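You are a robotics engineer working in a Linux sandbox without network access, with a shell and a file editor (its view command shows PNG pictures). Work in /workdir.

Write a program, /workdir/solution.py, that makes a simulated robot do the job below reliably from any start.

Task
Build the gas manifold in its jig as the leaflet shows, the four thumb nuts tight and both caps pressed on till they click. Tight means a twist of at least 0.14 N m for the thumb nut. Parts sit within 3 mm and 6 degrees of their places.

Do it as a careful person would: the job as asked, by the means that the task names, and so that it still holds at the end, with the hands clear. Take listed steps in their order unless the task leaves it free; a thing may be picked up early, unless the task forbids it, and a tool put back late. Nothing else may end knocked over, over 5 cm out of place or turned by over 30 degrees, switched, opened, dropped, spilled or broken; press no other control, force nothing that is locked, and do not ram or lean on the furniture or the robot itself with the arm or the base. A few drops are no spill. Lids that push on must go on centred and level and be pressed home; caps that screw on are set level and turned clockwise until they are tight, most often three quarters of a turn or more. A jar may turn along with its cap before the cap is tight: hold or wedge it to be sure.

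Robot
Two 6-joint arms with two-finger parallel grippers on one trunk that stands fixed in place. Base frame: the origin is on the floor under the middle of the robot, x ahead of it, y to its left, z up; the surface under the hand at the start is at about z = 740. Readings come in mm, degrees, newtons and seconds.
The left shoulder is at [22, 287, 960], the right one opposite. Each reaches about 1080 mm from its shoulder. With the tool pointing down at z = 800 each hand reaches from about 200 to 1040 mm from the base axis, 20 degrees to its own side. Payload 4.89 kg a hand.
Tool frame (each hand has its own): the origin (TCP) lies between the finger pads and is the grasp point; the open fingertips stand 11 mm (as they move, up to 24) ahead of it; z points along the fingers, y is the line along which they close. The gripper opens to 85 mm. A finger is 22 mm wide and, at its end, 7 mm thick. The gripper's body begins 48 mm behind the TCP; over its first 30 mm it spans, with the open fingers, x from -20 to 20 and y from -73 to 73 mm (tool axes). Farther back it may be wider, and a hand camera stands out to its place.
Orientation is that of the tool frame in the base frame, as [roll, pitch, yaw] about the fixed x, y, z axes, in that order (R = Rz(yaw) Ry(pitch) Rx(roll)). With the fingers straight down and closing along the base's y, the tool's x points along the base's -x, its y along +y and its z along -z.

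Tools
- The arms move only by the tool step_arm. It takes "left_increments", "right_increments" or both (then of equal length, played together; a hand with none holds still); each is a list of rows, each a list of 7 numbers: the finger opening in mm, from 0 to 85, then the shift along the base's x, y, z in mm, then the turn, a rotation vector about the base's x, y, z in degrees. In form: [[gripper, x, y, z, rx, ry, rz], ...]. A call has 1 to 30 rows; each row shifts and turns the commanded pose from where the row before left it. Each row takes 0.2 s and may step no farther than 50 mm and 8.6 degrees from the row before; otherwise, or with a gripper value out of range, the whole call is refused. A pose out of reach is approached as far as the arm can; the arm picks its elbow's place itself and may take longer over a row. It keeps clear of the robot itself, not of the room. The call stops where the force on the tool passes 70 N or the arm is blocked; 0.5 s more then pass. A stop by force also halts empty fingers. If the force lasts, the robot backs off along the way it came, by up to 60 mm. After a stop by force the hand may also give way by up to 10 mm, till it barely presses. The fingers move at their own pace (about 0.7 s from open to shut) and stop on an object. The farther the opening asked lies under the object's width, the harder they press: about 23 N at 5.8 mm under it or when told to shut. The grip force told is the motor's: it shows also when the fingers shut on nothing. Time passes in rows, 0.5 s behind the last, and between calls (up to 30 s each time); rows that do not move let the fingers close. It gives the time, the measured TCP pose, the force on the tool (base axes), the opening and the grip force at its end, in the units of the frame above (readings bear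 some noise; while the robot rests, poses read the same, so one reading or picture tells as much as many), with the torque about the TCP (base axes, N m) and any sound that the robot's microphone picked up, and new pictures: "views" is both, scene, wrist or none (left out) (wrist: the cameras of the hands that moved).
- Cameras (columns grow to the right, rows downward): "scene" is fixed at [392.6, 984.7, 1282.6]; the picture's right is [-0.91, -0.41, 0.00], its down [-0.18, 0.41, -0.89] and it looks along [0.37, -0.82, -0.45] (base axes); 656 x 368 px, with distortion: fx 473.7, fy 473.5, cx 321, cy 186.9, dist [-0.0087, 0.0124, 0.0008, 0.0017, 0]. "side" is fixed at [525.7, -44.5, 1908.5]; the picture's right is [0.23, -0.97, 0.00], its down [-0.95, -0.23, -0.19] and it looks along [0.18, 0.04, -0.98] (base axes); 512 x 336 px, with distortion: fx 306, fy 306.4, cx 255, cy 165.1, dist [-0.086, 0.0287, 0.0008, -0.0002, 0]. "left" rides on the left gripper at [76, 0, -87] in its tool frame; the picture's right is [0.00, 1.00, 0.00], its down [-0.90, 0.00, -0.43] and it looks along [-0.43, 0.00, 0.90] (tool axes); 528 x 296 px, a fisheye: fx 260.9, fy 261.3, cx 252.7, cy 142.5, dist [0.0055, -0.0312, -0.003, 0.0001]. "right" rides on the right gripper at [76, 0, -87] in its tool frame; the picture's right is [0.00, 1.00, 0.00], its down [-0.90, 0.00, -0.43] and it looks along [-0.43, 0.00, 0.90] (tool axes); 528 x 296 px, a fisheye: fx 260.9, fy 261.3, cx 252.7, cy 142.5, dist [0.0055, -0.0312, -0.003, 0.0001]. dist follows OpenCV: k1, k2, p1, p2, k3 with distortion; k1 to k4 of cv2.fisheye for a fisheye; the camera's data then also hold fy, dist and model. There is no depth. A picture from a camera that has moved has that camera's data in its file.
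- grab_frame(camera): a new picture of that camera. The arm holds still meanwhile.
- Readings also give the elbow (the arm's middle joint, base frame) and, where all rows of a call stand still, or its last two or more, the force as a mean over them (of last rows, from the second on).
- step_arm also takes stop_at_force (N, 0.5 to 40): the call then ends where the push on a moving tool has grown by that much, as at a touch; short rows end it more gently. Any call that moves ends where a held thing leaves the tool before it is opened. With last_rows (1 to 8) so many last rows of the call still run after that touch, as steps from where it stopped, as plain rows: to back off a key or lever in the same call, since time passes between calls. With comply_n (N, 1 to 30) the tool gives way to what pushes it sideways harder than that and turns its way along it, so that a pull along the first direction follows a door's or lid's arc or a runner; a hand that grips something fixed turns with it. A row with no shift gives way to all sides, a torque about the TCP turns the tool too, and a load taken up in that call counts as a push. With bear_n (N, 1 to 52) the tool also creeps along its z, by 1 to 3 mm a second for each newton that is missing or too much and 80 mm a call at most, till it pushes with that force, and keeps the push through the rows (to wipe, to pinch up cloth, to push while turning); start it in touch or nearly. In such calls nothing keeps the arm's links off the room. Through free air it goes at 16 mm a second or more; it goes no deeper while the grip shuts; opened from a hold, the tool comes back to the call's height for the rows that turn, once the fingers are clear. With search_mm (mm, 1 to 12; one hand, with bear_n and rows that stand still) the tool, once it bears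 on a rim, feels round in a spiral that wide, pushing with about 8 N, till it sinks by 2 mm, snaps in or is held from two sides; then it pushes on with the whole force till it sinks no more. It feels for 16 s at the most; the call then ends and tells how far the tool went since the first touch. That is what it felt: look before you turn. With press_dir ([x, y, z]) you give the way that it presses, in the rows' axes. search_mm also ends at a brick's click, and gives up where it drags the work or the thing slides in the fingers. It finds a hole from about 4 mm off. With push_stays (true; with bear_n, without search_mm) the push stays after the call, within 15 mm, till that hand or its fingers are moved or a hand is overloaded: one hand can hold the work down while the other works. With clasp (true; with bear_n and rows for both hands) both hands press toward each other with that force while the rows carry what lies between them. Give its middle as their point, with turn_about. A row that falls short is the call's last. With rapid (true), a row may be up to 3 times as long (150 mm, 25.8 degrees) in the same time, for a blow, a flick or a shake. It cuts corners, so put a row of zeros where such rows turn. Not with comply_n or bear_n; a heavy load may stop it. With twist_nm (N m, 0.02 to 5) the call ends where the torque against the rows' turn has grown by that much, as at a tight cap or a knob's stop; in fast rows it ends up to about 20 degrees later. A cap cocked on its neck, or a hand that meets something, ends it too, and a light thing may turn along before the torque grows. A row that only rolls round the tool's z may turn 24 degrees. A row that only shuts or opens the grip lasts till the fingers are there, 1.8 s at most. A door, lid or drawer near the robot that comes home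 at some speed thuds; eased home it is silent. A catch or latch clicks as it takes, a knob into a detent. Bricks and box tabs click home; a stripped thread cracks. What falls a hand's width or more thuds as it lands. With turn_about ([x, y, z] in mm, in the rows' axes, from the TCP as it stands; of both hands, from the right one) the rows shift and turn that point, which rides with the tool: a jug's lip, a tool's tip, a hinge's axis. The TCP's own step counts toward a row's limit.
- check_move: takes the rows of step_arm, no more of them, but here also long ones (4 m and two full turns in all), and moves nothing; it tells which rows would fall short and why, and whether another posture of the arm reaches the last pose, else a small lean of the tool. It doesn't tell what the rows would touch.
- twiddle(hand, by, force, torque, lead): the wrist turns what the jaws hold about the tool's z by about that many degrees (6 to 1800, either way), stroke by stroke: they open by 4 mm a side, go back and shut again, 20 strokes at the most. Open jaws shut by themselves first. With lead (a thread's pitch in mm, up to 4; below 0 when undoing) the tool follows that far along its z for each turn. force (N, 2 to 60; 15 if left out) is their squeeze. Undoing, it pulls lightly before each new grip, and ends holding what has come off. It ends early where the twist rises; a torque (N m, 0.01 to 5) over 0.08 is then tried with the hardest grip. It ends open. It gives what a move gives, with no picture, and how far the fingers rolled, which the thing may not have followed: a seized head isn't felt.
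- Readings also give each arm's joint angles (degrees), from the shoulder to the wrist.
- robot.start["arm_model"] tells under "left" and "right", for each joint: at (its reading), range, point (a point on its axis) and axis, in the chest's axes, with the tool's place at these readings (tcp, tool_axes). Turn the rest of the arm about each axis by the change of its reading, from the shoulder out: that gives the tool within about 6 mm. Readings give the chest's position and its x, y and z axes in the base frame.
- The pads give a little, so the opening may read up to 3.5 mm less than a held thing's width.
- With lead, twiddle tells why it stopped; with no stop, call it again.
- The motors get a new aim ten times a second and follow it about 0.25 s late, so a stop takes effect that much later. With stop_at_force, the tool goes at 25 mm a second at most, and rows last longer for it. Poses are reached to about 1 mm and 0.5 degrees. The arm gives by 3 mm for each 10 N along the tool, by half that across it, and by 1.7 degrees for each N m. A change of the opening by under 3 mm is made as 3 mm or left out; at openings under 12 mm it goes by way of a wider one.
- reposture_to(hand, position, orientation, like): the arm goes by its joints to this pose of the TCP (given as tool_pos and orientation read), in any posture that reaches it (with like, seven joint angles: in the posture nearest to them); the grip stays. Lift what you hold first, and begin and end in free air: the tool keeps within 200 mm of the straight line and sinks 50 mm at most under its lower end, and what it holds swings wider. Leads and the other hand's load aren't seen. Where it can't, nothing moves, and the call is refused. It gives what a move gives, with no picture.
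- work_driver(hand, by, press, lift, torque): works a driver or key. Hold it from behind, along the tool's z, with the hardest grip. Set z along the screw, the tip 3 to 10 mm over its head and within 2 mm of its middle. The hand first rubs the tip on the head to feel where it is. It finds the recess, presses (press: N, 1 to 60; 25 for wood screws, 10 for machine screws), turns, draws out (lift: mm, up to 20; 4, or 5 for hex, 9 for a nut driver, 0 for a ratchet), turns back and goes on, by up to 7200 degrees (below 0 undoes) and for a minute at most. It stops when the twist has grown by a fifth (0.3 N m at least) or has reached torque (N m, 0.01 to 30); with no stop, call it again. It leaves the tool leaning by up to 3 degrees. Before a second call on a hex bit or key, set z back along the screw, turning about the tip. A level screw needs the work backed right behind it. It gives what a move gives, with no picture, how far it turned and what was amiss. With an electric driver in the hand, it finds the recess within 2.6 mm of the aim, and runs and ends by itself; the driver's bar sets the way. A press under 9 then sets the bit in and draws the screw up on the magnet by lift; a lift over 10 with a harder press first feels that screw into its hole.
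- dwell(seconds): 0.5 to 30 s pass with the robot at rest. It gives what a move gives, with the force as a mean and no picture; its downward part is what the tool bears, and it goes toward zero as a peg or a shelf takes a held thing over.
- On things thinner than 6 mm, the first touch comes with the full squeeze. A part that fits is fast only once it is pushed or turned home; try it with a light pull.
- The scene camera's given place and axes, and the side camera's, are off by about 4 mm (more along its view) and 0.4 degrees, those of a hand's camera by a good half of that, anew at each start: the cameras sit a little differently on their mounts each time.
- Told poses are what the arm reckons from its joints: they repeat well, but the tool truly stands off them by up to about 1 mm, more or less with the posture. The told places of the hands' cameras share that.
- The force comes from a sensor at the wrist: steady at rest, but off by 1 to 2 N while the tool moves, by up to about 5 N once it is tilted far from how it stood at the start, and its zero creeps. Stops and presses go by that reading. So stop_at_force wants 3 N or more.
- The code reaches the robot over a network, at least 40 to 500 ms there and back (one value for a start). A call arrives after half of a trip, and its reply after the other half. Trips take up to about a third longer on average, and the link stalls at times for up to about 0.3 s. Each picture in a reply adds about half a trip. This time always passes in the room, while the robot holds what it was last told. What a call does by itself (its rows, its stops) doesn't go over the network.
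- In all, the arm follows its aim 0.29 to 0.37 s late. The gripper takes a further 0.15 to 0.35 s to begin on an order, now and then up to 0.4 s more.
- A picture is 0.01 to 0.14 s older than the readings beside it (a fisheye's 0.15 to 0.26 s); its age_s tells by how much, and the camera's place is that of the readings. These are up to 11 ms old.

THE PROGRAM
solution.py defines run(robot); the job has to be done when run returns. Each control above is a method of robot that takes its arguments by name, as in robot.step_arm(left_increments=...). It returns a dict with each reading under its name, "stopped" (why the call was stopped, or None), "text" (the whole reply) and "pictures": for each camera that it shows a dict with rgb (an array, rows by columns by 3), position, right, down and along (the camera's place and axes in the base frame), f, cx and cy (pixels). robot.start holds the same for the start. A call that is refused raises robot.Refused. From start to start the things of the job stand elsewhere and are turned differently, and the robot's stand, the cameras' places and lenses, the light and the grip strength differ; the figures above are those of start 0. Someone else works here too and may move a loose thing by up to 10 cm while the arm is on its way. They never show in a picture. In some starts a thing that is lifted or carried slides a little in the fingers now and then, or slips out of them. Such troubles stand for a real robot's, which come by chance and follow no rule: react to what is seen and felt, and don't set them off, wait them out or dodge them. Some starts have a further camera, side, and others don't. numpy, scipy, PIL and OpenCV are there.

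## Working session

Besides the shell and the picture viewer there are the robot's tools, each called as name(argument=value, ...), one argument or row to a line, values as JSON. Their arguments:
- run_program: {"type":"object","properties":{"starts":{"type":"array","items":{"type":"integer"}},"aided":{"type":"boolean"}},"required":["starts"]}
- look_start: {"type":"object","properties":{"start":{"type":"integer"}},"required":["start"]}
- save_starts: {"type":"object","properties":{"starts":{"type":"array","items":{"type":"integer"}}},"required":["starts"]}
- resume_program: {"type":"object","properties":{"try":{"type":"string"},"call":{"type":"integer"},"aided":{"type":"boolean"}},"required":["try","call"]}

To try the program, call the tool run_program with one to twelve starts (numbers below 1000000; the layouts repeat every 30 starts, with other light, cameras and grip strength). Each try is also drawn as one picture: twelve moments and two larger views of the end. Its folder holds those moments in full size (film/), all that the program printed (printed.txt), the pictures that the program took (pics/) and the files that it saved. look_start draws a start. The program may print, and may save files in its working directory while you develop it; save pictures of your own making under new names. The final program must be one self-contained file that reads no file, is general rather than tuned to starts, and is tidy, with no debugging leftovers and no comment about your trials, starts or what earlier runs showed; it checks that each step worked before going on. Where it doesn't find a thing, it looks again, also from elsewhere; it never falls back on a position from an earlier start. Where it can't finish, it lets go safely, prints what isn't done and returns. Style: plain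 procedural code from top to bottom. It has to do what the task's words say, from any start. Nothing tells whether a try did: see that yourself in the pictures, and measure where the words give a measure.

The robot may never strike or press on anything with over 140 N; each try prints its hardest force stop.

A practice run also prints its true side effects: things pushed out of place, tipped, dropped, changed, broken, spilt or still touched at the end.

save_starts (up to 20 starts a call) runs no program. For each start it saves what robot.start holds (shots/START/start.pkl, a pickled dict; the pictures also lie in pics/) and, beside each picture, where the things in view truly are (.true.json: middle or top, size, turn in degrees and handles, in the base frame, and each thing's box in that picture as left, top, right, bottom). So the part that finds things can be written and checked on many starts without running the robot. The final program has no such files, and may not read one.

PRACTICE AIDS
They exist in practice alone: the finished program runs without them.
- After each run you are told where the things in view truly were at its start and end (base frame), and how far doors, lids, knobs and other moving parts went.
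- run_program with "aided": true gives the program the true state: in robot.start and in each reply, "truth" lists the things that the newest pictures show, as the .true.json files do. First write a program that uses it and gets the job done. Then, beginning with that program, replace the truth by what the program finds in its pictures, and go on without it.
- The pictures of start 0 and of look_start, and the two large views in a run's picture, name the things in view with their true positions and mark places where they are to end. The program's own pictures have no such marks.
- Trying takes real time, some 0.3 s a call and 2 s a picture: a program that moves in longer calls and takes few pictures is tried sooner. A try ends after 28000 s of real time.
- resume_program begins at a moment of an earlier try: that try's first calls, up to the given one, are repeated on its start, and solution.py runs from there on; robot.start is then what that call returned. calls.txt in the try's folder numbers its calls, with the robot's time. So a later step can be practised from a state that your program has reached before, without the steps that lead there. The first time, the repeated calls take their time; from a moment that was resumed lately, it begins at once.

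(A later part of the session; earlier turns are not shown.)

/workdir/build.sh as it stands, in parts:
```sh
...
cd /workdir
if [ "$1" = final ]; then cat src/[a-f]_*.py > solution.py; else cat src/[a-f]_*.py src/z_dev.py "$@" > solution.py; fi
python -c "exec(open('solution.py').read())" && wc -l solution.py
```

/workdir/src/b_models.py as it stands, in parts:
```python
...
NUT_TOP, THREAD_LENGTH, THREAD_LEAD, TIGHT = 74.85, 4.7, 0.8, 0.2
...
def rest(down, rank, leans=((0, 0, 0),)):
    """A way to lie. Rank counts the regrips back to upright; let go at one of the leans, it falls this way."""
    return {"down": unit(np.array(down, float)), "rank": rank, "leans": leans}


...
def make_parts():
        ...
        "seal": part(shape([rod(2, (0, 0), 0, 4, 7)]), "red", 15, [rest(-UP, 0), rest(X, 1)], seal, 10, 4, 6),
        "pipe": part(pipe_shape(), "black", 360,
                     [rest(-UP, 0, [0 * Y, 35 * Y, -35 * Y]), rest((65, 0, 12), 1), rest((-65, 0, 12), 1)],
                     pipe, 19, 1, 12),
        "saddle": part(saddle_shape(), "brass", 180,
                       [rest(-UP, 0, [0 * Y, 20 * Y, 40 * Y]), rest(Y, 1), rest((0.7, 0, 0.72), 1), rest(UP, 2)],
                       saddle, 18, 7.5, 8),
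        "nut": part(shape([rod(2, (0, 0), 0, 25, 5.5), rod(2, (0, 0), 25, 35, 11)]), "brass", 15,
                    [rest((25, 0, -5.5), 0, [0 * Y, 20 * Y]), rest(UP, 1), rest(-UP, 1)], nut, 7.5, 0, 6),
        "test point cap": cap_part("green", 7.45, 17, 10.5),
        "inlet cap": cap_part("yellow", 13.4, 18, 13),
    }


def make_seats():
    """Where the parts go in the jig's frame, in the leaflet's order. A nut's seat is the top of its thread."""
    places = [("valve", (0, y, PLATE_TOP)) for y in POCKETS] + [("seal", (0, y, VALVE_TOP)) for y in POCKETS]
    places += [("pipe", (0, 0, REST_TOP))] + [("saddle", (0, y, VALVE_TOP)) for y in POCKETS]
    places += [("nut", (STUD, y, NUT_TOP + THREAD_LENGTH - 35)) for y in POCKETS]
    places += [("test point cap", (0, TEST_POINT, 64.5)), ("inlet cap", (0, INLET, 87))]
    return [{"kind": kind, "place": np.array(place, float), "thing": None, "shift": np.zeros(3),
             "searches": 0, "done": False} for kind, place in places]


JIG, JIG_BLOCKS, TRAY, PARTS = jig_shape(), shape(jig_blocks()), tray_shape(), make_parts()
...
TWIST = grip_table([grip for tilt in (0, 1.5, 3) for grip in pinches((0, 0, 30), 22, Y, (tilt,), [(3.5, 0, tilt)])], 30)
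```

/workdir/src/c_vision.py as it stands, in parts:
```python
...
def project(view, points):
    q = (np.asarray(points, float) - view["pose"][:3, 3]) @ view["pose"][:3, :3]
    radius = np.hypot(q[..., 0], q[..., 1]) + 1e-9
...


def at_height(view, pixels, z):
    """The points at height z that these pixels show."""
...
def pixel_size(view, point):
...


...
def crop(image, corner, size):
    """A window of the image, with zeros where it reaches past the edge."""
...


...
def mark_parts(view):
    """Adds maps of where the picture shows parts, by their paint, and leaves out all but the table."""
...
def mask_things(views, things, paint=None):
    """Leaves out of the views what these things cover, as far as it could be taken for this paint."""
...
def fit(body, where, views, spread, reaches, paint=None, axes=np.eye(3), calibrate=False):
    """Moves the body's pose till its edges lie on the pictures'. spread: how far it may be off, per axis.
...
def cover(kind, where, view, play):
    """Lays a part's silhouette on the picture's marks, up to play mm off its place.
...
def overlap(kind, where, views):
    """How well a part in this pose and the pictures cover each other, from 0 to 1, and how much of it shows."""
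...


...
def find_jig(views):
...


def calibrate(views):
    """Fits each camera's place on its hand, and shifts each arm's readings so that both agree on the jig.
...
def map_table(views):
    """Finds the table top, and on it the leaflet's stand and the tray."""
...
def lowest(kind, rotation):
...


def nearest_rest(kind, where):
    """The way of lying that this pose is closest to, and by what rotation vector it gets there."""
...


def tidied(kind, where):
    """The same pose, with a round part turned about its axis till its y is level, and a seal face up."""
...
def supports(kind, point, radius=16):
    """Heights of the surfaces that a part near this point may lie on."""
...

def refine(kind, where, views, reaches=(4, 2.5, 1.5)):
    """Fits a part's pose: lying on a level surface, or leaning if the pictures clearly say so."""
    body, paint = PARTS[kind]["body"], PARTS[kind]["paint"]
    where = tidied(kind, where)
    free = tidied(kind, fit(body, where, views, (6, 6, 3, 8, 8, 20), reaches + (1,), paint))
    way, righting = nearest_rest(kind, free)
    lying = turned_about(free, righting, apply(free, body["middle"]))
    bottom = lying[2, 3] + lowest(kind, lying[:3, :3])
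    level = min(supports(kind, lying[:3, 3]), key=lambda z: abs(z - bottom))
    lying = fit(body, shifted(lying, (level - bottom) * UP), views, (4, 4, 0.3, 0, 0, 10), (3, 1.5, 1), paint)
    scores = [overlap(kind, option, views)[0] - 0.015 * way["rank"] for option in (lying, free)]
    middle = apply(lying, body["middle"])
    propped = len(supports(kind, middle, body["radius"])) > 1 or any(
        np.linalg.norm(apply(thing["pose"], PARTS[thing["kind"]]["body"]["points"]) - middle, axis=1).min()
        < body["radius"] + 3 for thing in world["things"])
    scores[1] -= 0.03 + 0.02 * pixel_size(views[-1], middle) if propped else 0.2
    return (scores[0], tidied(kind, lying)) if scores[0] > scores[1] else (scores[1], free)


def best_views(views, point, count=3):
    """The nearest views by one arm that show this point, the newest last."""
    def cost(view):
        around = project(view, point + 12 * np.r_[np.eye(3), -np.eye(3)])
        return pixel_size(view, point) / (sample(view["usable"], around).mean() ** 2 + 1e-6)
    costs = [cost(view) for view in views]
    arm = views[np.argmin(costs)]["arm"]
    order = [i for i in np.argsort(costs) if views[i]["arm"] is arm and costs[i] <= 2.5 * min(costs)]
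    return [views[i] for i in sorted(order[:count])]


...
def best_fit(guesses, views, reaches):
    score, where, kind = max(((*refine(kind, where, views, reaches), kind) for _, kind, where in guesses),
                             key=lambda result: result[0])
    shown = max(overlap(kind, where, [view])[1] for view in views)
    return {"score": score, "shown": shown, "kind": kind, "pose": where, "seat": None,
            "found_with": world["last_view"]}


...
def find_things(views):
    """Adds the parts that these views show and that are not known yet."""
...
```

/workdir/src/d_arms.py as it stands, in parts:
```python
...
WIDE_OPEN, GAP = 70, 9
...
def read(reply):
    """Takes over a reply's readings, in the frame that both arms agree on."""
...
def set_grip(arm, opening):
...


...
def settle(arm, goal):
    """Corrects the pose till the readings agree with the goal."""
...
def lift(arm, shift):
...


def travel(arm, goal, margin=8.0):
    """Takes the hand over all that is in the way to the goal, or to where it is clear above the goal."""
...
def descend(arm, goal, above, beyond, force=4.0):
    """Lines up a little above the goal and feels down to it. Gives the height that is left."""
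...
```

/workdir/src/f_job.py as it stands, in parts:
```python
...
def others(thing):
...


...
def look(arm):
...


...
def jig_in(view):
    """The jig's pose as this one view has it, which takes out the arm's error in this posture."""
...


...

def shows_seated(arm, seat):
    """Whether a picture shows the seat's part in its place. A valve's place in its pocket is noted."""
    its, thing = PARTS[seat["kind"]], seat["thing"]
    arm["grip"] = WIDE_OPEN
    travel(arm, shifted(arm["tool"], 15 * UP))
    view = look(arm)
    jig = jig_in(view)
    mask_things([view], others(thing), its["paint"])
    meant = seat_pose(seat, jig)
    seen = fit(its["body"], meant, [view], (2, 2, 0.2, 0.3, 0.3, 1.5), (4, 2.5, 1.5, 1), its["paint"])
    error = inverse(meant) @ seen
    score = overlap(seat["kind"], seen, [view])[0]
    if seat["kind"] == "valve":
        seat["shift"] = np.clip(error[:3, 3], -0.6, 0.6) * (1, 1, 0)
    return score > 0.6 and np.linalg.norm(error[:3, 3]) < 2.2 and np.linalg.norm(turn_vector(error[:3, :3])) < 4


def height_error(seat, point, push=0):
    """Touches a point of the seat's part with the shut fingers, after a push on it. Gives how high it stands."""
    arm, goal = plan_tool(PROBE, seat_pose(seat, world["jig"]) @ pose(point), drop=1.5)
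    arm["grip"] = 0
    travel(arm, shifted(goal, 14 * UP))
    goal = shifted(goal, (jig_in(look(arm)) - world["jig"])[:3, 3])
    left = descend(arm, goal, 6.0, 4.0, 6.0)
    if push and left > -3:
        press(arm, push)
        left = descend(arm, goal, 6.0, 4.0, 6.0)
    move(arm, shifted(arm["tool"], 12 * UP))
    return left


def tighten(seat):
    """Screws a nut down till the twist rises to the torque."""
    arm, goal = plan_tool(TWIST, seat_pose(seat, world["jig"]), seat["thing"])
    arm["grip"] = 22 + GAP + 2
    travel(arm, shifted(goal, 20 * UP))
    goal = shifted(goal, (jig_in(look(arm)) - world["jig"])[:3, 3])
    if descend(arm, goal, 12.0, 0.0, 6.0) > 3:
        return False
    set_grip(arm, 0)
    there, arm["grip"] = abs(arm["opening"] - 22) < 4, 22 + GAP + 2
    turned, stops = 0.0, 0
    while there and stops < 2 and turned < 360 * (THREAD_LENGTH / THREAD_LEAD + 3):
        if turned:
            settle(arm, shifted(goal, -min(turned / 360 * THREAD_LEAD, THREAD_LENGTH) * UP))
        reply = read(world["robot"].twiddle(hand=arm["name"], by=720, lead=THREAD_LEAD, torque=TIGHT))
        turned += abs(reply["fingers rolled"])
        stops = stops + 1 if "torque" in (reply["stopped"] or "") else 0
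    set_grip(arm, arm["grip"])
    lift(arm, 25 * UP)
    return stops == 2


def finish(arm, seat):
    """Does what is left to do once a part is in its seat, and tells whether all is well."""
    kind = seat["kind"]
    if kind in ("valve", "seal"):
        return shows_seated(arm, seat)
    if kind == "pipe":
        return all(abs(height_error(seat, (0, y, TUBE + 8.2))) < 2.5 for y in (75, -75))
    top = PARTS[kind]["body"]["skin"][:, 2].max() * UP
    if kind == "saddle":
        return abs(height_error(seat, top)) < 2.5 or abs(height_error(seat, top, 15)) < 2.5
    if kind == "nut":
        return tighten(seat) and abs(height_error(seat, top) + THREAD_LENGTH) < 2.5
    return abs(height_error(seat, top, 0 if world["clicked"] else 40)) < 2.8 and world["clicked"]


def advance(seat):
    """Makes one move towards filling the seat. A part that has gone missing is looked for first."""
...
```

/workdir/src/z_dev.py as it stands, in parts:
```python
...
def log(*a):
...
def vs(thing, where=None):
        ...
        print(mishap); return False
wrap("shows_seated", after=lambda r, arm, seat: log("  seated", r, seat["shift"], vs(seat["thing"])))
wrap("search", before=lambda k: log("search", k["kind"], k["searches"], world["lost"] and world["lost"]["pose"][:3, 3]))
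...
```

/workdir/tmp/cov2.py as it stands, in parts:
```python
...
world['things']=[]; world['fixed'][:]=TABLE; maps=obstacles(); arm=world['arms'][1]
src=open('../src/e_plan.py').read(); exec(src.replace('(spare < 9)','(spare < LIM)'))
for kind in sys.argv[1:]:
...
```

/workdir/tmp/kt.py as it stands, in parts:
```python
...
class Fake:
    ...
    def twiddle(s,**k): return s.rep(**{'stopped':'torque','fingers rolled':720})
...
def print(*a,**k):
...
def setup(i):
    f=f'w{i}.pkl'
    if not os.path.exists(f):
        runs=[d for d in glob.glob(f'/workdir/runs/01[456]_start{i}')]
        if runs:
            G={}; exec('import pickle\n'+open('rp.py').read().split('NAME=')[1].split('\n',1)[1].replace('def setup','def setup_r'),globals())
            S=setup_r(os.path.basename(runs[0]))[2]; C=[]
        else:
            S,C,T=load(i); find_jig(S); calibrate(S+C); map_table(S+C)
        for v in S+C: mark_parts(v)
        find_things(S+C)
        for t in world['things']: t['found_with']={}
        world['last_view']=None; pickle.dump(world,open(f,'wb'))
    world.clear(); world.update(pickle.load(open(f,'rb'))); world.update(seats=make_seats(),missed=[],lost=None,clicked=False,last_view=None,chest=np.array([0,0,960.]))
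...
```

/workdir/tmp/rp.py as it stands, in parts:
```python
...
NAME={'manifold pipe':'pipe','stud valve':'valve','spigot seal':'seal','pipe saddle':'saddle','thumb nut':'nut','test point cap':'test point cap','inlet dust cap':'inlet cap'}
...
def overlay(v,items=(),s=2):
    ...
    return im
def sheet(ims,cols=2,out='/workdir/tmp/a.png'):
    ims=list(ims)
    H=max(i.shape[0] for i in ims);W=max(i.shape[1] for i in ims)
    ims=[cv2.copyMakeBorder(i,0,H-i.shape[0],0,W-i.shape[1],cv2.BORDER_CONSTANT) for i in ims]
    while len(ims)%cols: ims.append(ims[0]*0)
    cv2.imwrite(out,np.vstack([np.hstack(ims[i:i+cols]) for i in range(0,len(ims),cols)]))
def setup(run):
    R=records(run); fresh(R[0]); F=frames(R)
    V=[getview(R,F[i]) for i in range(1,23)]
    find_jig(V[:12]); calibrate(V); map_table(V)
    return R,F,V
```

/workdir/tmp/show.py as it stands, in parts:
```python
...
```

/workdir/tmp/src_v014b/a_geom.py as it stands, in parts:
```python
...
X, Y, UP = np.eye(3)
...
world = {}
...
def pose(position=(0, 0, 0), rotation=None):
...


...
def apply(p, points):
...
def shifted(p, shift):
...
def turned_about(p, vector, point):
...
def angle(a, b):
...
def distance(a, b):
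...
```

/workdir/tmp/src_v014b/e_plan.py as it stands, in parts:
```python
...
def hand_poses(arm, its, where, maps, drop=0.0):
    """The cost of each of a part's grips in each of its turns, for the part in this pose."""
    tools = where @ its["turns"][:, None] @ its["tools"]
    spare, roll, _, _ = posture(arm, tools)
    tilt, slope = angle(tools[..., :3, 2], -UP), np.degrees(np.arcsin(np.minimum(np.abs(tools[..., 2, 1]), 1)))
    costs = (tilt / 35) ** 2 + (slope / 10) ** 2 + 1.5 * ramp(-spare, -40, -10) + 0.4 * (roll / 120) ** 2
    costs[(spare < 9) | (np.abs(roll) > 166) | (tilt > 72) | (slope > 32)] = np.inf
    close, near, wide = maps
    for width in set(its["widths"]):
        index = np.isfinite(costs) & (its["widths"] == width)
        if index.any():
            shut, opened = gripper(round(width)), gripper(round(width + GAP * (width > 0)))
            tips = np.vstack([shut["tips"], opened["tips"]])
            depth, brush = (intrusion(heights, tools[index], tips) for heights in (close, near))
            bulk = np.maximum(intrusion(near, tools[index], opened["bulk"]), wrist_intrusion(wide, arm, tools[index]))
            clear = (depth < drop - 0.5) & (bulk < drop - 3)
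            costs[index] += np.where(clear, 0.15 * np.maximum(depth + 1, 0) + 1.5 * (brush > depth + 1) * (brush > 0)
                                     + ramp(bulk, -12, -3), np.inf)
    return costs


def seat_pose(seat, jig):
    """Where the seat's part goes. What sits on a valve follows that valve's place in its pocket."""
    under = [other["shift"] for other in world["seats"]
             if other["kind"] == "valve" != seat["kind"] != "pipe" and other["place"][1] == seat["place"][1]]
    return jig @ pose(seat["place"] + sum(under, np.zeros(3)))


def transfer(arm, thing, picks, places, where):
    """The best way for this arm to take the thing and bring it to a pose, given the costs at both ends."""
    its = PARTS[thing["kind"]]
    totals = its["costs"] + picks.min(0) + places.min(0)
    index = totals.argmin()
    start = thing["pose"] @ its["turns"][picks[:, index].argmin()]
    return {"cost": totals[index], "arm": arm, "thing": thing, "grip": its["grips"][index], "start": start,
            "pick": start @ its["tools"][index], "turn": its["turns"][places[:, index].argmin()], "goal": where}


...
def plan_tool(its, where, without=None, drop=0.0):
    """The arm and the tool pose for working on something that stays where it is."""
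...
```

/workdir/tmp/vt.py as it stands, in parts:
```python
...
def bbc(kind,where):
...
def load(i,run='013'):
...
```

View /workdir/start0/pics/000_scene.png

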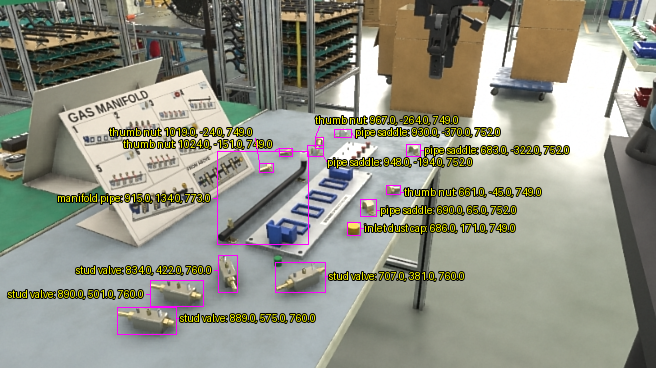

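```bash
cd /workdir && cp -r src tmp/src_v017 && python - <<'E'
import re
def sub(f,a,b,n=1):
    s=open(f).read(); assert s.count(a)>=1,(f,a); 
    if n==1: assert s.count(a)==1,(f,a,s.count(a))
    open(f,'w').write(s.replace(a,b))
f='src/f_job.py'
s=open(f).read()
i=s.index('def shows_seated'); j=s.index('def height_error')
s=s[:i]+'''def shows_seated(arm, seat):
    """Whether a picture shows the seat's part in its place."""
    arm["grip"] = WIDE_OPEN
    travel(arm, shifted(arm["tool"], 15 * UP))
    view = look(arm)
    jig = jig_in(view)
    mask_things([view], others(seat["thing"]), PARTS[seat["kind"]]["paint"])
    (both, either, _), shift = cover(seat["kind"], seat_pose(seat, jig), view, 6)
    return both / (either + 0.05) > 0.55 and np.linalg.norm(shift) < 3


'''+s[j:]
i=s.index('def tighten'); j=s.index('def finish')
s=s[:i]+'''def screw(seat, by):
    """Turns a nut by so many degrees, or till the twist has twice risen to the torque. Gives the turn and those stops."""
    arm, goal = plan_tool(TWIST, seat_pose(seat, world["jig"]), seat["thing"])
    arm["grip"] = 22 + GAP + 2
    travel(arm, shifted(goal, 20 * UP))
    goal = shifted(goal, (jig_in(look(arm)) - world["jig"])[:3, 3])
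    there = descend(arm, goal, 12.0, 0.0, 6.0) < 3
    if there:
        set_grip(arm, 0)
    if not there or abs(arm["opening"] - 22) > 4:
        set_grip(arm, 22 + GAP + 2)
        raise RuntimeError("the nut isn't on its stud")
    arm["grip"], turned, stops = 22 + GAP + 2, 0.0, 0
    while stops < 2 and turned < abs(by):
        if turned and by > 0:
            settle(arm, shifted(goal, -min(turned / 360 * THREAD_LEAD, THREAD_LENGTH) * UP))
        reply = read(world["robot"].twiddle(hand=arm["name"], by=float(np.clip(by, -720, 720)),
                                            lead=float(np.copysign(THREAD_LEAD, by)), torque=TIGHT * (1 + (by < 0))))
        turned += max(abs(reply["fingers rolled"]), 6)
        stops = stops + 1 if "torque" in (reply["stopped"] or "") else 0
        if by < 0 and arm["opening"] < 24:
            break
    set_grip(arm, arm["grip"])
    lift(arm, 25 * UP)
    return turned, stops


def tighten(seat):
    """Screws a nut down till it is tight. One that binds before it is down is undone and started again."""
    travel_turn = 360 * THREAD_LENGTH / THREAD_LEAD
    for _ in range(2):
        turned, stops = screw(seat, travel_turn + 1080)
        if stops == 2:
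            if height_error(seat, 35 * UP) < -THREAD_LENGTH / 2 + 1.5 * (turned > 0.85 * travel_turn):
                return True
            screw(seat, -turned - 360)
    return False


'''+s[j:]
s=s.replace('''    top = PARTS[kind]["body"]["skin"][:, 2].max() * UP
    if kind == "saddle":
        return abs(height_error(seat, top)) < 2.5 or abs(height_error(seat, top, 15)) < 2.5
    if kind == "nut":
        return tighten(seat) and abs(height_error(seat, top) + THREAD_LENGTH) < 2.5
''','''    if kind == "nut":
        return tighten(seat)
    top = PARTS[kind]["body"]["skin"][:, 2].max() * UP
    if kind == "saddle":
        return abs(height_error(seat, top)) < 2.5 or abs(height_error(seat, top, 15)) < 2.5
''')
open(f,'w').write(s)
f='src/e_plan.py'
s=open(f).read()
i=s.index('def seat_pose'); j=s.index('def transfer')
s=s[:i]+'''def seat_pose(seat, jig):
    return jig @ pose(seat["place"])


'''+s[j:]
s=s.replace('(spare < 9)','(spare < 5)')
open(f,'w').write(s)
sub('src/b_models.py','''"thing": None, "shift": np.zeros(3),
             "searches": 0, "done": False} for kind, place in places]''','''"thing": None, "searches": 0, "done": False}
            for kind, place in places]''')
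sub('src/z_dev.py','log("  seated", r, seat["shift"], vs(seat["thing"]))','log("  seated", r, vs(seat["thing"]))')
E
sed -n 1,60p tmp/vt.py; grep -n "descend left" runs/017_start17/log.txt | tail -12; grep -A14 "plan direct.*nut" runs/017_start17/log.txt | tail -40
```

```text
import sys,time,pickle,glob
exec(''.join(open(f).read() for f in sorted(glob.glob('/workdir/src/[a-f]_*.py'))))
from show import sheet
np.set_printoptions(precision=2,suppress=True,linewidth=170)
NAME={'manifold pipe':'pipe','stud valve':'valve','spigot seal':'seal','pipe saddle':'saddle','thumb nut':'nut','test point cap':'test point cap','inlet dust cap':'inlet cap'}
def bbc(kind,where):
    s=PARTS[kind]['body']['skin']; return apply(where,(s.min(0)+s.max(0))/2)
def paint(v,things,s=2):
    im=cv2.resize(v['rgb'][:,:,::-1].copy(),None,fx=s,fy=s,interpolation=cv2.INTER_CUBIC)
    m=cv2.resize((~v['usable']).astype(np.uint8),None,fx=s,fy=s)>0; im[m]=im[m]*.6+(60,0,60)
    for b,w,o in [(b,w,False) for b,w in fixtures()]+[(PARTS[t['kind']]['body'],t['pose'],True) for t in things]:
        p,_=visible_edges(b,apply(inverse(w),v['pose'][:3,3]),o)
        for u in project(v,apply(w,p)):
            u=np.round((u+.5)*s-.5).astype(int)
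            if 0<=u[0]<im.shape[1] and 0<=u[1]<im.shape[0]: im[u[1],u[0]]=(0,0,255) if o else (0,255,0)
    return im[::-1,::-1]
def load(i,run='013'):
    world.clear(); world['things']=[]; world['last_view']={}; world['seats']=make_seats(); world['arms']=[dict(name=n,mount=np.eye(4),offset=np.zeros(3),bias=np.zeros(3),table=None,load=None,grip=85,side=1 if n=='left' else -1) for n in('left','right')]
    S=[];C=[];T={}
    for k,L in(('s',S),('c',C)):
      for arm in world['arms']:
        n=arm['name']
        for j in (range(6) if k=='s' else (4,3,0,1,2)):
            d=pickle.load(open(f'/workdir/runs/{run}_start{i}/{n}_{k}{j}.pkl','rb')); l=d['last']
            arm['tool']=pose(l[n+'_tool_pos'],Rotation.from_euler('xyz',l[n+'_orientation'],degrees=True).as_matrix()); arm['opening']=l[n+'_opening']
            v=make_view(arm,d['pic']); v['rgb']=d['pic']['rgb']; v['tab']=arm['table']; L.append(v)
            for t in d['truth']:
                if t['name'] in NAME: T[t['name'],tuple(t['centre'])]=t
    return S,C,list(T.values())
if __name__=='__main__':
  for i in map(int,sys.argv[1:]):
    t0=time.time(); S,C,T=load(i); t1=time.time()
    ok=find_jig(S); calibrate(S+C); ok2=map_table(S+C); t2=time.time()
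    print(i,ok,ok2,end=' ')
    for v in S+C: mark_parts(v)
    find_things(S+C); t3=time.time()
    out=[]
    for t in world['things']:
        c=bbc(t['kind'],t['pose']); m=min(T,key=lambda u:distance(u['centre'],c)); e=c-m['centre']; tilt=angle(t['pose'][:3,2],UP)
        good=NAME[m['name']]==t['kind'] and np.linalg.norm(e)<4.5 and abs(tilt-m['tilt'])<5 or (np.linalg.norm(e)>40 and t['score']>.7 and round(tilt) in (0,78) and t['kind']!='pipe'); m['hit']=distance(m['centre'],c)<15 or m.get('hit')
        out.append(('' if good and t['score']>.7 else f"{t['kind'][:4]}{t['score']:.2f}")+('' if good else f"<{c.round()} tilt {tilt:.0f} true {m['name']} {e.round(1)} {m['tilt']}>"))
    print('  ',len(out),' '.join(filter(None,out)),sorted(t['kind'] for t in world['things'])==sorted(s['kind'] for s in make_seats()),'missed',[(m['name'],m['centre']) for m in T if not m.get('hit')],'t %.1f %.1f %.1f'%(t1-t0,t2-t1,t3-t2),flush=True)
  sheet([paint(v,world['things']) for v in (S[1],S[4],S[7],S[10])]+[cv2.resize(cv2.applyColorMap(np.clip((obstacles()[0]-TABLE)*2+20*world['top'],0,255).astype(np.uint8),cv2.COLORMAP_TURBO)[::-1,::-1],(1056,592)),paint(C[2],world['things'])],'a.png',2,.8)
190:[1756 c725 p107]   descend left 0.4 lateral [-0.4 -0. ]
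192:[1770 c733 p107]   descend left 0.0 lateral [0.5 0.2]
196:[1790 c745 p109]   descend left 0.8 lateral [-0.1  0.5]
199:[1811 c757 p110]   descend left -0.7 lateral [ 0.6 -0.2]
200:[1829 c769 p111]   descend left 0.6 lateral [-0.1  0.4]
206:[2044 c797 p112]   descend left -2.8 lateral [0.9 0.3]
211:[2068 c809 p114]   descend left -0.1 lateral [0.4 0. ]
214:[2085 c821 p115]   descend left 1.4 lateral [0.2 0. ]
216:[2103 c833 p116]   descend left 0.5 lateral [ 0.9 -0.3]
221:[2124 c847 p118]   descend left 0.6 lateral [-0.4  0.2]
224:[2141 c856 p119]   descend left 0.3 lateral [0.6 0. ]
226:[2170 c871 p120]   descend left 0.2 lateral [-0.   0.4]
[1410 c625 p98]   descend left -3.7 lateral [ 0.2 -0.3]
[1412 c626 p98] ## nut at 38 mm: done
[1412 c626 p98] plan relay 13.9 nut [ 881. -191.  749.] tilt 78 s0.82 true-est [ 0.6  0.9 -0.3] tilt 78 | r [ 888. -196.  772.] tilt 12 cam 0.0 yaw 1 -> r [697. -89. 771.] tilt 12 cam 0.0 yaw -30
[1427 c632 p100]   found nut [ 883. -191.  749.] tilt 78 s0.83 true-est [-0.8  0.5 -0. ] tilt 78 shown 1.00
--
[1460 c649 p100] plan direct 3.5 nut [693. -82. 749.] tilt 78 s0.83 | r [705. -61. 768.] tilt 36 cam -0.6 yaw 60 -> r [811. -29. 829.] tilt 42 cam 0.7 yaw 15
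[1469 c654 p102]   found nut [694. -81. 749.] tilt 78 s0.88 true-est [ 0.3  0.3 -0. ] tilt 78 shown 1.00
[1469 c654 p102] plan direct 2.5 nut [694. -81. 749.] tilt 78 s0.88 true-est [ 0.3  0.3 -0. ] tilt 78 | r [706. -61. 768.] tilt 36 cam -0.6 yaw 60 -> r [811. -29. 829.] tilt 42 cam 0.7 yaw 15
[1478 c658 p102]   descend left -0.1 lateral [0.5 0.1]
[1479 c659 p102]   grasp opening 21.8
[1487 c663 p103]   hover jig [1.1 1.2 0.3] nut [824. -26. 826.] tilt 0 s0.88 true-est [-0.1  0.7  0.3] tilt 1
[1498 c670 p103]   descend left -0.8 lateral [-0.2 -0.6]
[1517 c683 p104]   descend left -0.4 lateral [-0.3  0.4]
[1570 c685 p104]     twiddle  {'fingers rolled': 720.0}
[1626 c690 p104]     twiddle  {'fingers rolled': 720.0}
[1683 c695 p104]     twiddle  {'fingers rolled': 720.0}
[1702 c700 p104]     twiddle the twist at the wrist rose to the torque asked for {'fingers rolled': 9.0}
[1716 c702 p104]     twiddle the twist at the wrist rose to the torque asked for {'fingers rolled': 1.0}
[1731 c713 p105]   descend left -4.3 lateral [0.1 0.3]
[1732 c714 p105] ## nut at -38 mm: done
[1732 c714 p105] plan relay 9.8 nut [1013. -402.  749.] tilt 78 s0.80 | r [1001. -401.  770.] tilt 27 cam 0.5 yaw -8 -> r [687. -92. 770.] tilt 27 cam 0.5 yaw 60
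[1742 c719 p107]   found nut [1014. -402.  749.] tilt 78 s0.88 shown 1.00
--
[1774 c735 p107] plan direct 3.5 nut [693. -82. 749.] tilt 78 s0.88 | r [705. -61. 768.] tilt 36 cam -0.6 yaw 60 -> r [ 811. -105.  829.] tilt 42 cam 0.7 yaw 15
[1781 c740 p109]   found nut [694. -81. 749.] tilt 78 s0.86 shown 1.00
[1781 c740 p109] plan direct 2.5 nut [694. -81. 749.] tilt 78 s0.86 | r [706. -61. 768.] tilt 36 cam -0.6 yaw 60 -> r [ 811. -105.  829.] tilt 42 cam 0.7 yaw 15
[1790 c745 p109]   descend left 0.8 lateral [-0.1  0.5]
[1792 c746 p109]   grasp opening 21.8
[1800 c750 p110]   hover jig [-0.1  1.2  0.4] nut [ 825. -102.  826.] tilt 0 s0.86
[1811 c757 p110]   descend left -0.7 lateral [ 0.6 -0.2]
[1829 c769 p111]   descend left 0.6 lateral [-0.1  0.4]
[1883 c771 p111]     twiddle  {'fingers rolled': 720.0}
[1941 c776 p111]     twiddle  {'fingers rolled': 720.0}
[1994 c778 p111]     twiddle  {'fingers rolled': 720.0}
[2013 c783 p111]     twiddle the twist at the wrist rose to the torque asked for {'fingers rolled': 19.0}
[2030 c786 p111]     twiddle the twist at the wrist rose to the torque asked for {'fingers rolled': 6.0}
[2044 c797 p112]   descend left -2.8 lateral [0.9 0.3]
[2046 c798 p112] ## nut at -112 mm: done
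[2046 c798 p112] plan direct 1.0 test point cap [897. 233. 748.] tilt 0 s0.80 | l [897. 233. 770.] tilt 0 cam 0.0 yaw 0 -> l [805. 157. 835.] tilt 0 cam -0.0 yaw -15
[2058 c804 p114]   found test point cap [898. 233. 748.] tilt 0 s0.88 shown 1.00
```

```bash
cd /workdir && python - <<'E'
f='src/c_vision.py'
s=open(f).read()
i=s.index('def refine'); j=s.index('def best_views')
s=s[:i]+'''def refine(kind, where, views, reaches=(4, 2.5, 1.5)):
    """Fits a part's pose: lying on a level surface, or leaning if the pictures clearly say so."""
    body, paint = PARTS[kind]["body"], PARTS[kind]["paint"]
    free = tidied(kind, fit(body, tidied(kind, where), views, (6, 6, 3, 8, 8, 20), reaches + (1,), paint))
    middle = apply(free, body["middle"])
    propped = len(supports(kind, middle, body["radius"])) > 1 or any(
        np.linalg.norm(apply(thing["pose"], PARTS[thing["kind"]]["body"]["points"]) - middle, axis=1).min()
        < body["radius"] + 3 for thing in world["things"])
    options = [(free, 0.03 + 0.02 * pixel_size(views[-1], middle) if propped else 0.2)]
    way, righting = nearest_rest(kind, free)
    level = turned_about(free, righting, middle)
    bottom = level[2, 3] + lowest(kind, level[:3, :3])
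    for z in sorted(supports(kind, middle), key=lambda z: abs(z - bottom))[:2]:
        on_ray = at_height(views[-1], project(views[-1], middle), middle[2] + z - bottom)
        lying = fit(body, shifted(level, on_ray - middle), views, (4, 4, 0.3, 0, 0, 10), (3, 1.5, 1), paint)
        options.append((tidied(kind, lying), 0.2 * (z not in supports(kind, apply(lying, body["middle"]), 4))))
    rare = 0.015 * way["rank"] * max(1, 2 * pixel_size(views[-1], middle))
    return max(((overlap(kind, option, views)[0] - doubt - rare, option) for option, doubt in options),
               key=lambda result: result[0])


'''+s[j:]
open(f,'w').write(s)
E
cd tmp && cat > st.py <<'E'
"""survey test on all layouts"""
import sys,glob,os
exec(open('vt.py').read().split("if __name__")[0])
exec(open('rp.py').read().split('NAME=')[1].split('\n',1)[1].replace('def setup','def setup_r').replace('def sheet','def sheet_r'))
def world_for(i):
    runs=sorted(glob.glob(f'/workdir/runs/01[4567]_start{i}'))
    if runs:
        R,F,S=setup_r(os.path.basename(runs[-1])); T={}
        for v in S:
            for t in v['truth'] or []:
                if t['name'] in NAME: T[t['name'],tuple(t['centre'])]=t
        T=list(T.values())
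    else:
        S,C,T=load(i); find_jig(S); calibrate(S+C); map_table(S+C); S=S+C
    for v in S: mark_parts(v)
    return S,T
if __name__=='__main__':
  for i in map(int,sys.argv[1:]):
    S,T=world_for(i); t2=time.time(); find_things(S); out=[]
    for t in world['things']:
        c=bbc(t['kind'],t['pose']); m=min(T,key=lambda u:distance(u['centre'],c)); e=c-m['centre']; tilt=angle(t['pose'][:3,2],UP)
        good=NAME[m['name']]==t['kind'] and np.linalg.norm(e)<4.5 and abs(tilt-m['tilt'])<5 or (np.linalg.norm(e)>40 and t['score']>.7 and round(tilt) in (0,78) and t['kind']!='pipe'); m['hit']=distance(m['centre'],c)<15 or m.get('hit')
        out.append(('' if good and t['score']>.7 else f"{t['kind'][:4]}{t['score']:.2f}")+('' if good else f"<{c.round()} tilt {tilt:.0f} true {m['name']} {e.round(1)} {m['tilt']}>"))
    print(i,len(out),' '.join(filter(None,out)),sorted(t['kind'] for t in world['things'])==sorted(s['kind'] for s in make_seats()),'missed',[(m['name'],m['centre']) for m in T if not m.get('hit')],'t %.1f'%(time.time()-t2),flush=True)
    for t in world['things']: t['found_with']={}
    world['last_view']=None; pickle.dump(world,open(f'w{i}.pkl','wb'))
E
export OMP_NUM_THREADS=1 OPENBLAS_NUM_THREADS=1
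(python st.py $(seq 0 2 29) > o1.txt 2>&1 &  python st.py $(seq 1 2 29) > o2.txt 2>&1; wait); cat o1.txt o2.txt | sort -n
```

```text
0 19  True missed [] t 10.1
1 19  True missed [] t 10.0
2 19 pipe0.66 True missed [] t 10.3
3 19  True missed [] t 9.8
4 19 test0.70<[990. 232. 748.] tilt 0 true manifold pipe [ 60.5 133.4 -24.6] 0> True missed [] t 11.0
5 19  True missed [] t 10.7
6 19 pipe0.64 sadd0.57 sadd0.69 sadd0.67 True missed [] t 22.4
7 19  True missed [] t 10.0
8 19  True missed [] t 10.0
9 19 pipe0.68 True missed [] t 9.6
10 19 pipe0.66 test0.68 True missed [] t 9.7
11 19 pipe0.70 nut0.68 nut0.69 True missed [] t 11.1
12 19 pipe0.68 True missed [] t 10.3
13 19 nut0.63<[ 752. -361.  743.] tilt 77 true thumb nut [ 2.  -1.  -6.2] 77> True missed [] t 11.6
14 19  True missed [] t 9.5
15 19 pipe0.68 True missed [] t 9.8
16 19 nut0.68 True missed [] t 10.5
17 19  True missed [] t 10.0
18 19 nut0.86<[ 720. -197.  749.] tilt 78 true thumb nut [ 0.4  0.3 -1.7] 90> True missed [] t 9.6
19 19 pipe0.70 True missed [] t 11.0
20 19 pipe0.68 True missed [] t 9.5
21 19  True missed [] t 9.6
22 19  True missed [] t 11.1
23 19  True missed [] t 10.0
24 19 pipe0.68 nut0.79<[ 783. -111.  749.] tilt 78 true thumb nut [ 1.4 -0.9 -3.9] 96> True missed [] t 9.9
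25 19  True missed [] t 9.6
26 19  True missed [] t 10.1
27 19  True missed [] t 10.7
28 19  True missed [] t 10.4
29 19  True missed [] t 10.5
```

```bash
cd /workdir && python - <<'E'
def sub(f,a,b):
    s=open(f).read(); assert s.count(a)==1,(f,a,s.count(a))
    open(f,'w').write(s.replace(a,b))
sub('src/b_models.py','[rest((25, 0, -5.5), 0, [0 * Y, 20 * Y]), rest(UP, 1), rest(-UP, 1)], nut, 7.5, 0, 6),',
 '[rest((25, 0, -5.5), 0, [0 * Y, 20 * Y]), rest(X, 1, ()), rest(UP, 1), rest(-UP, 1)],\n                    nut, 7.5, 0, 6),')
E
cd tmp; grep -n "nut" ../runs/014_start18/log.txt | head -30; grep -n "nut" ../runs/014_start6/log.txt | head -10; cat > t8.py <<'E'
exec(open('st.py').read().split("if __name__=='__main__':\n  for i in map(int,sys.argv[1:]):\n    S,T")[0])
ims=[]
for i,p in ((13,(750,-360,749)),(18,(720,-197,749)),(24,(783,-111,749)),(6,None)):
    S,T=world_for(i); find_things(S)
    for t in world['things']:
        if (p and distance(bbc(t['kind'],t['pose']),p)<15) or (not p and t['score']<.6):
            c=bbc(t['kind'],t['pose']); print(i,t['kind'],c,angle(t['pose'][:3,2],UP),t['score'])
            for v in (best_views(S,c)*3)[:3]:
                im=overlay(v,[(PARTS[t['kind']]['body'],t['pose'],(0,0,255))],6); u=(project(v,c)*6).astype(int)
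                ims.append(crop(im,u-150,(300,300)))
sheet_r(ims,6)
E
python t8.py
```

```text
170:[1105 c561 p88] plan direct 3.6 nut [ 718. -361.  749.] tilt 78 s0.87 | r [ 728. -338.  766.] tilt 43 cam -0.7 yaw 67 -> r [816. 118. 831.] tilt 35 cam 0.6 yaw 30
171:[1114 c566 p90]   found nut [ 718. -361.  749.] tilt 78 s0.88 shown 1.00
172:[1114 c566 p90] plan direct 2.6 nut [ 718. -361.  749.] tilt 78 s0.88 | r [ 728. -338.  766.] tilt 43 cam -0.7 yaw 67 -> r [816. 118. 831.] tilt 35 cam 0.6 yaw 30
176:[1127 c572 p90] ## the nut slipped out of the fingers
177:[1129 c573 p90] plan direct 3.6 nut [694. -96. 749.] tilt 78 s0.86 true-est [-1.1  0.4 -0.1] tilt 77 | r [691. -71. 766.] tilt 43 cam -0.7 yaw 96 -> r [816. 118. 831.] tilt 35 cam 0.6 yaw 30
178:[1134 c577 p92]   found nut [693. -96. 749.] tilt 78 s0.90 true-est [-0.2  0.5 -0.1] tilt 77 shown 1.00
179:[1134 c577 p92] plan direct 2.6 nut [693. -96. 749.] tilt 78 s0.90 true-est [-0.2  0.5 -0.1] tilt 77 | r [690. -71. 766.] tilt 43 cam -0.7 yaw 97 -> r [816. 118. 831.] tilt 35 cam 0.6 yaw 30
182:[1155 c587 p93]   hover jig [ 0.7  1.6 -0.6] nut [826. 123. 827.] tilt 0 s0.90 true-est [-0.   1.9 -0.6] tilt 1 | fit [-0.5  0.  -0.1] [-0.  -0.2  0. ] [7.8 2.8]
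186:[1194 c606 p94]   nut height -0.9240166123590972
187:[1194 c606 p94] ## nut at 112 mm: done
188:[1194 c606 p94] plan direct 3.7 nut [ 721. -197.  749.] tilt 78 s0.86 true-est [-0.7 -0.   1.7] tilt 90 | l [ 696. -204.  767.] tilt 43 cam 0.7 yaw 16 -> l [831.  59. 831.] tilt 35 cam -0.6 yaw 60
189:[1202 c611 p96]   found nut [ 721. -198.  749.] tilt 78 s0.83 true-est [-1.3  0.9  2. ] tilt 90 shown 1.00
190:[1202 c611 p96]   found nut [ 719. -363.  749.] tilt 78 s0.84 shown 0.84
191:[1202 c611 p96] plan direct 2.7 nut [ 721. -198.  749.] tilt 78 s0.83 true-est [-1.3  0.9  2. ] tilt 90 | l [ 696. -204.  766.] tilt 43 cam 0.7 yaw 14 -> l [831.  59. 831.] tilt 35 cam -0.6 yaw 60
194:[1223 c621 p97]   hover jig [-0.  -0.5  0.8] nut [825.  48. 826.] tilt 0 s0.83 true-est [-0.3  1.6  1.7] tilt 13 | fit [ 1.5 -0.   0.8] [-0.  -2.6 -0. ] [5.9 0.8]
198:[1252 c636 p98]   nut height -0.4817714298531244
199:[1252 c636 p98] ## nut at 38 mm: done
200:[1252 c636 p98] plan direct 3.6 nut [ 719. -363.  749.] tilt 78 s0.84 | r [ 728. -339.  766.] tilt 43 cam -0.7 yaw 68 -> r [815. -29. 831.] tilt 35 cam 0.6 yaw 15
201:[1265 c642 p100]   found nut [ 717. -362.  749.] tilt 78 s0.89 shown 1.00
202:[1265 c642 p100] plan direct 2.6 nut [ 717. -362.  749.] tilt 78 s0.89 | r [ 727. -338.  766.] tilt 43 cam -0.7 yaw 67 -> r [815. -29. 831.] tilt 35 cam 0.6 yaw 15
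205:[1284 c651 p101]   hover jig [0.5 0.9 0. ] nut [826. -27. 826.] tilt 0 s0.89 | fit [-0.7  0.1  0.4] [-0. -1.  0.] [7.9 2.9]
209:[1333 c671 p102]   nut height 0.655898114860721
210:[1333 c671 p102] ## nut at -38 mm: done
211:[1333 c671 p102] plan direct 3.7 nut [ 689. -467.  749.] tilt 78 s0.83 true-est [ 0.3  1.6 -0. ] tilt 77 | r [ 686. -443.  768.] tilt 36 cam 0.6 yaw -84 -> r [ 832. -112.  829.] tilt 42 cam -0.7 yaw -60
212:[1342 c676 p104]   found nut [ 689. -467.  749.] tilt 78 s0.91 true-est [-0.2  2.4  0.1] tilt 77 shown 1.00
213:[1342 c676 p104] plan direct 2.8 nut [ 689. -467.  749.] tilt 78 s0.91 true-est [-0.2  2.4  0.1] tilt 77 | r [ 687. -444.  768.] tilt 36 cam 0.6 yaw -84 -> r [ 832. -112.  829.] tilt 42 cam -0.7 yaw -60
216:[1366 c689 p105]   hover jig [-0.1  0.8  0.4] nut [ 826. -100.  826.] tilt 0 s0.91 true-est [0.4 1.4 0.2] tilt 0 | fit [0.1 0.  0.1] [ 0.  -0.2  0. ] [6.6 1.2]
220:[1410 c705 p106]   nut height 0.7521882391555001
221:[1410 c705 p106] ## nut at -112 mm: done
111:[664 c368 p75]   found nut [ 687. -118.  749.] tilt 78 s0.86 true-est [-1.7 -0.1  0.1] tilt 78 shown 1.00
112:[664 c368 p75]   found nut [ 914. -416.  749.] tilt 78 s0.79 true-est [-1.3 -0.4  0.2] tilt 77 shown 1.00
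114:[664 c368 p75]   found nut [929. -77. 749.] tilt 78 s0.82 shown 1.00
115:[664 c368 p75]   found nut [925.   9. 749.] tilt 78 s0.84 true-est [ 0.6 -1.   0. ] tilt 77 shown 1.00
126:[733 c394 p87]   found nut [ 686. -118.  749.] tilt 78 s0.84 true-est [-1.4  0.1  0.1] tilt 78 shown 1.00
127:[733 c394 p87]   found nut [ 914. -416.  749.] tilt 78 s0.81 true-est [-1.3  0.   0.1] tilt 77 shown 1.00
128:[733 c394 p87]   found nut [929. -77. 749.] tilt 78 s0.79 shown 1.00
129:[733 c394 p87]   found nut [925.   9. 749.] tilt 78 s0.80 true-est [ 1.  -1.2  0. ] tilt 77 shown 1.00
136:[802 c420 p99]   found nut [ 687. -118.  749.] tilt 78 s0.85 true-est [-1.8  0.2  0.2] tilt 78 shown 1.00
140:[802 c420 p99]   found nut [ 914. -416.  749.] tilt 78 s0.82 true-est [-0.8 -0.1  0.2] tilt 77 shown 1.00
13 nut [ 752.01 -360.95  742.81] 76.70266764996315 0.6289702653884888
18 nut [ 720.57 -196.15  751.06] 89.9999999869383 0.8466061724507828
24 nut [ 783.07 -109.92  751.  ] 90.00000000535516 0.7936512565563586
6 saddle [ 726.29 -278.89  751.49] 0.00011459665254114654 0.5716643333435059
```

View /workdir/tmp/a.png

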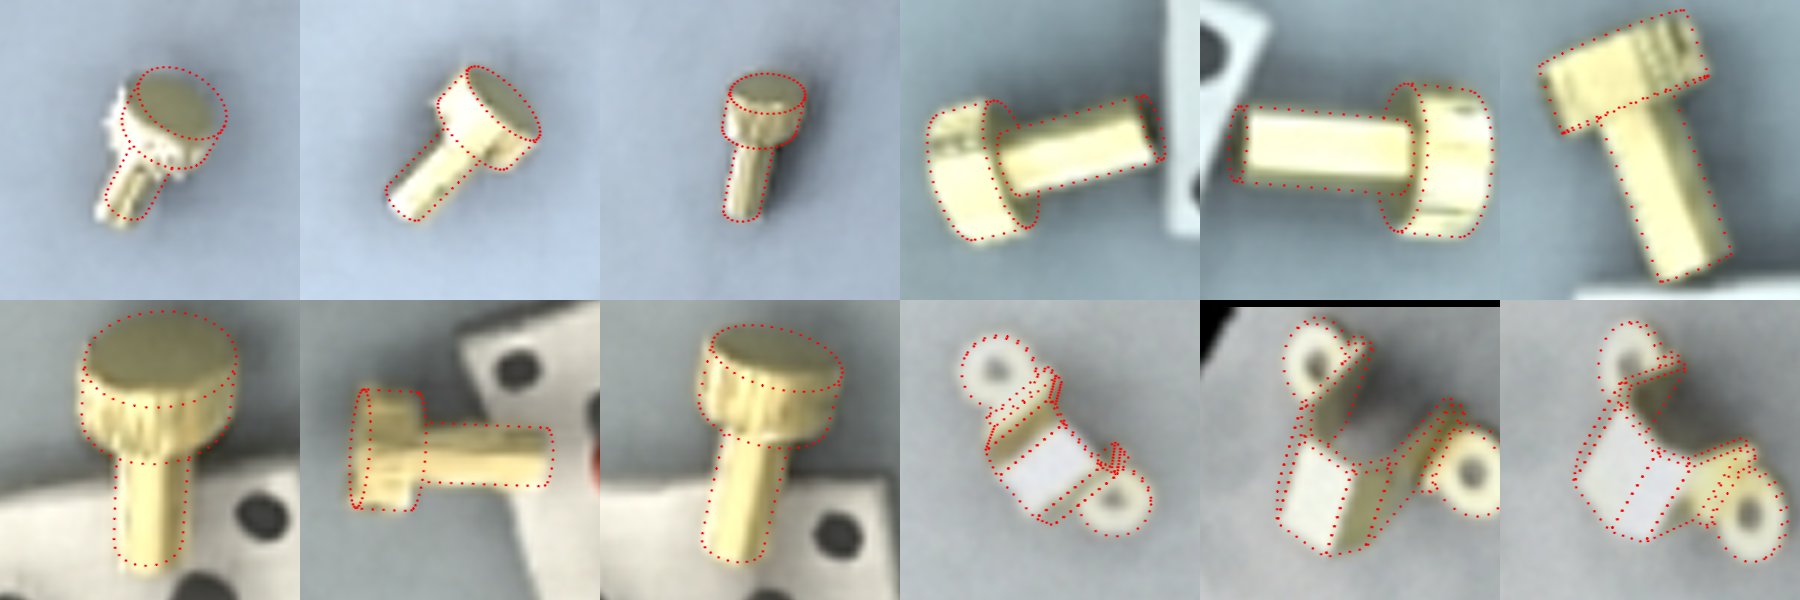

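```bash
cd /workdir/tmp; cat > t9.py <<'E'
exec(open('st.py').read().split("if __name__=='__main__':\n  for i in map(int,sys.argv[1:]):\n    S,T")[0])
S,T=world_for(13)
_r=refine
def refine(kind,where,views,reaches):
    r=_r(kind,where,views,reaches)
    if distance(bbc(kind,where),(750,-360,749))<25: print(kind,bbc(kind,where),angle(where[:3,2],UP).round(),'->',round(r[0],2),bbc(kind,r[1]),angle(r[1][:3,2],UP).round(),supports(kind,bbc(kind,r[1])),supports(kind,bbc(kind,r[1]),4),[round(pixel_size(v,bbc(kind,where)),2) for v in views])
    return r
find_things(S); print(world['tray'][:3,3],world['jig'][:3,3])
ims=[]
c=np.array((750,-360,749.))
for v in best_views(S,c):
    u=(project(v,c)*6).astype(int)
    for im in (v['rgb'][:,:,::-1],cv2.merge([(v['brass']*255).astype(np.uint8)]*3)): ims.append(crop(cv2.resize(im,None,fx=6,fy=6),u-150,(300,300)))
sheet_r(ims,6)
E
python t9.py
```

```text
nut [ 749.3  -362.61  749.07] 78.0 -> 0.62 [ 751.99 -360.99  742.72] 77.0 [740.] [740.] [np.float64(1.38), np.float64(1.34), np.float64(1.66)]
nut [ 749.01 -362.98  749.07] 78.0 -> 0.63 [ 752.01 -360.95  742.81] 77.0 [740.] [740.] [np.float64(1.38), np.float64(1.34), np.float64(1.66)]
nut [ 748.45 -361.96  750.86] 90.0 -> 0.63 [ 752.   -360.92  742.88] 77.0 [740.] [740.] [np.float64(1.38), np.float64(1.34), np.float64(1.65)]
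saddle [ 743.26 -358.04  752.43] 136.0 -> 0.58 [ 744.39 -354.75  752.35] 136.0 [740.] [740.] [np.float64(1.36), np.float64(1.33), np.float64(1.64)]
nut [ 748.76 -362.93  750.86] 90.0 -> 0.63 [ 752.   -360.94  742.86] 77.0 [740.] [740.] [np.float64(1.38), np.float64(1.34), np.float64(1.66)]
nut [ 743.71 -356.46  757.5 ] 180.0 -> 0.58 [ 743.48 -355.85  757.58] 180.0 [740.] [740.] [np.float64(1.34), np.float64(1.31), np.float64(1.62)]
nut [ 749.3  -362.61  749.07] 78.0 -> 0.62 [ 751.99 -360.99  742.72] 77.0 [740.] [740.] [np.float64(1.38), np.float64(1.34), np.float64(1.66)]
nut [ 749.01 -362.98  749.07] 78.0 -> 0.63 [ 752.01 -360.95  742.81] 77.0 [740.] [740.] [np.float64(1.38), np.float64(1.34), np.float64(1.66)]
nut [ 748.45 -361.96  750.86] 90.0 -> 0.63 [ 752.   -360.92  742.88] 77.0 [740.] [740.] [np.float64(1.38), np.float64(1.34), np.float64(1.65)]
nut [ 748.45 -361.96  750.86] 90.0 -> 0.63 [ 752.   -360.92  742.88] 77.0 [740.] [740.] [np.float64(1.38), np.float64(1.34), np.float64(1.65)]
saddle [ 743.15 -358.09  752.67] 135.0 -> 0.58 [ 744.32 -354.82  752.33] 136.0 [740.] [740.] [np.float64(1.36), np.float64(1.33), np.float64(1.64)]
saddle [ 743.15 -358.09  752.67] 135.0 -> 0.58 [ 744.32 -354.82  752.33] 136.0 [740.] [740.] [np.float64(1.36), np.float64(1.33), np.float64(1.64)]
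[ 840.31 -224.01  740.  ] [804.72 112.44 740.  ]
```

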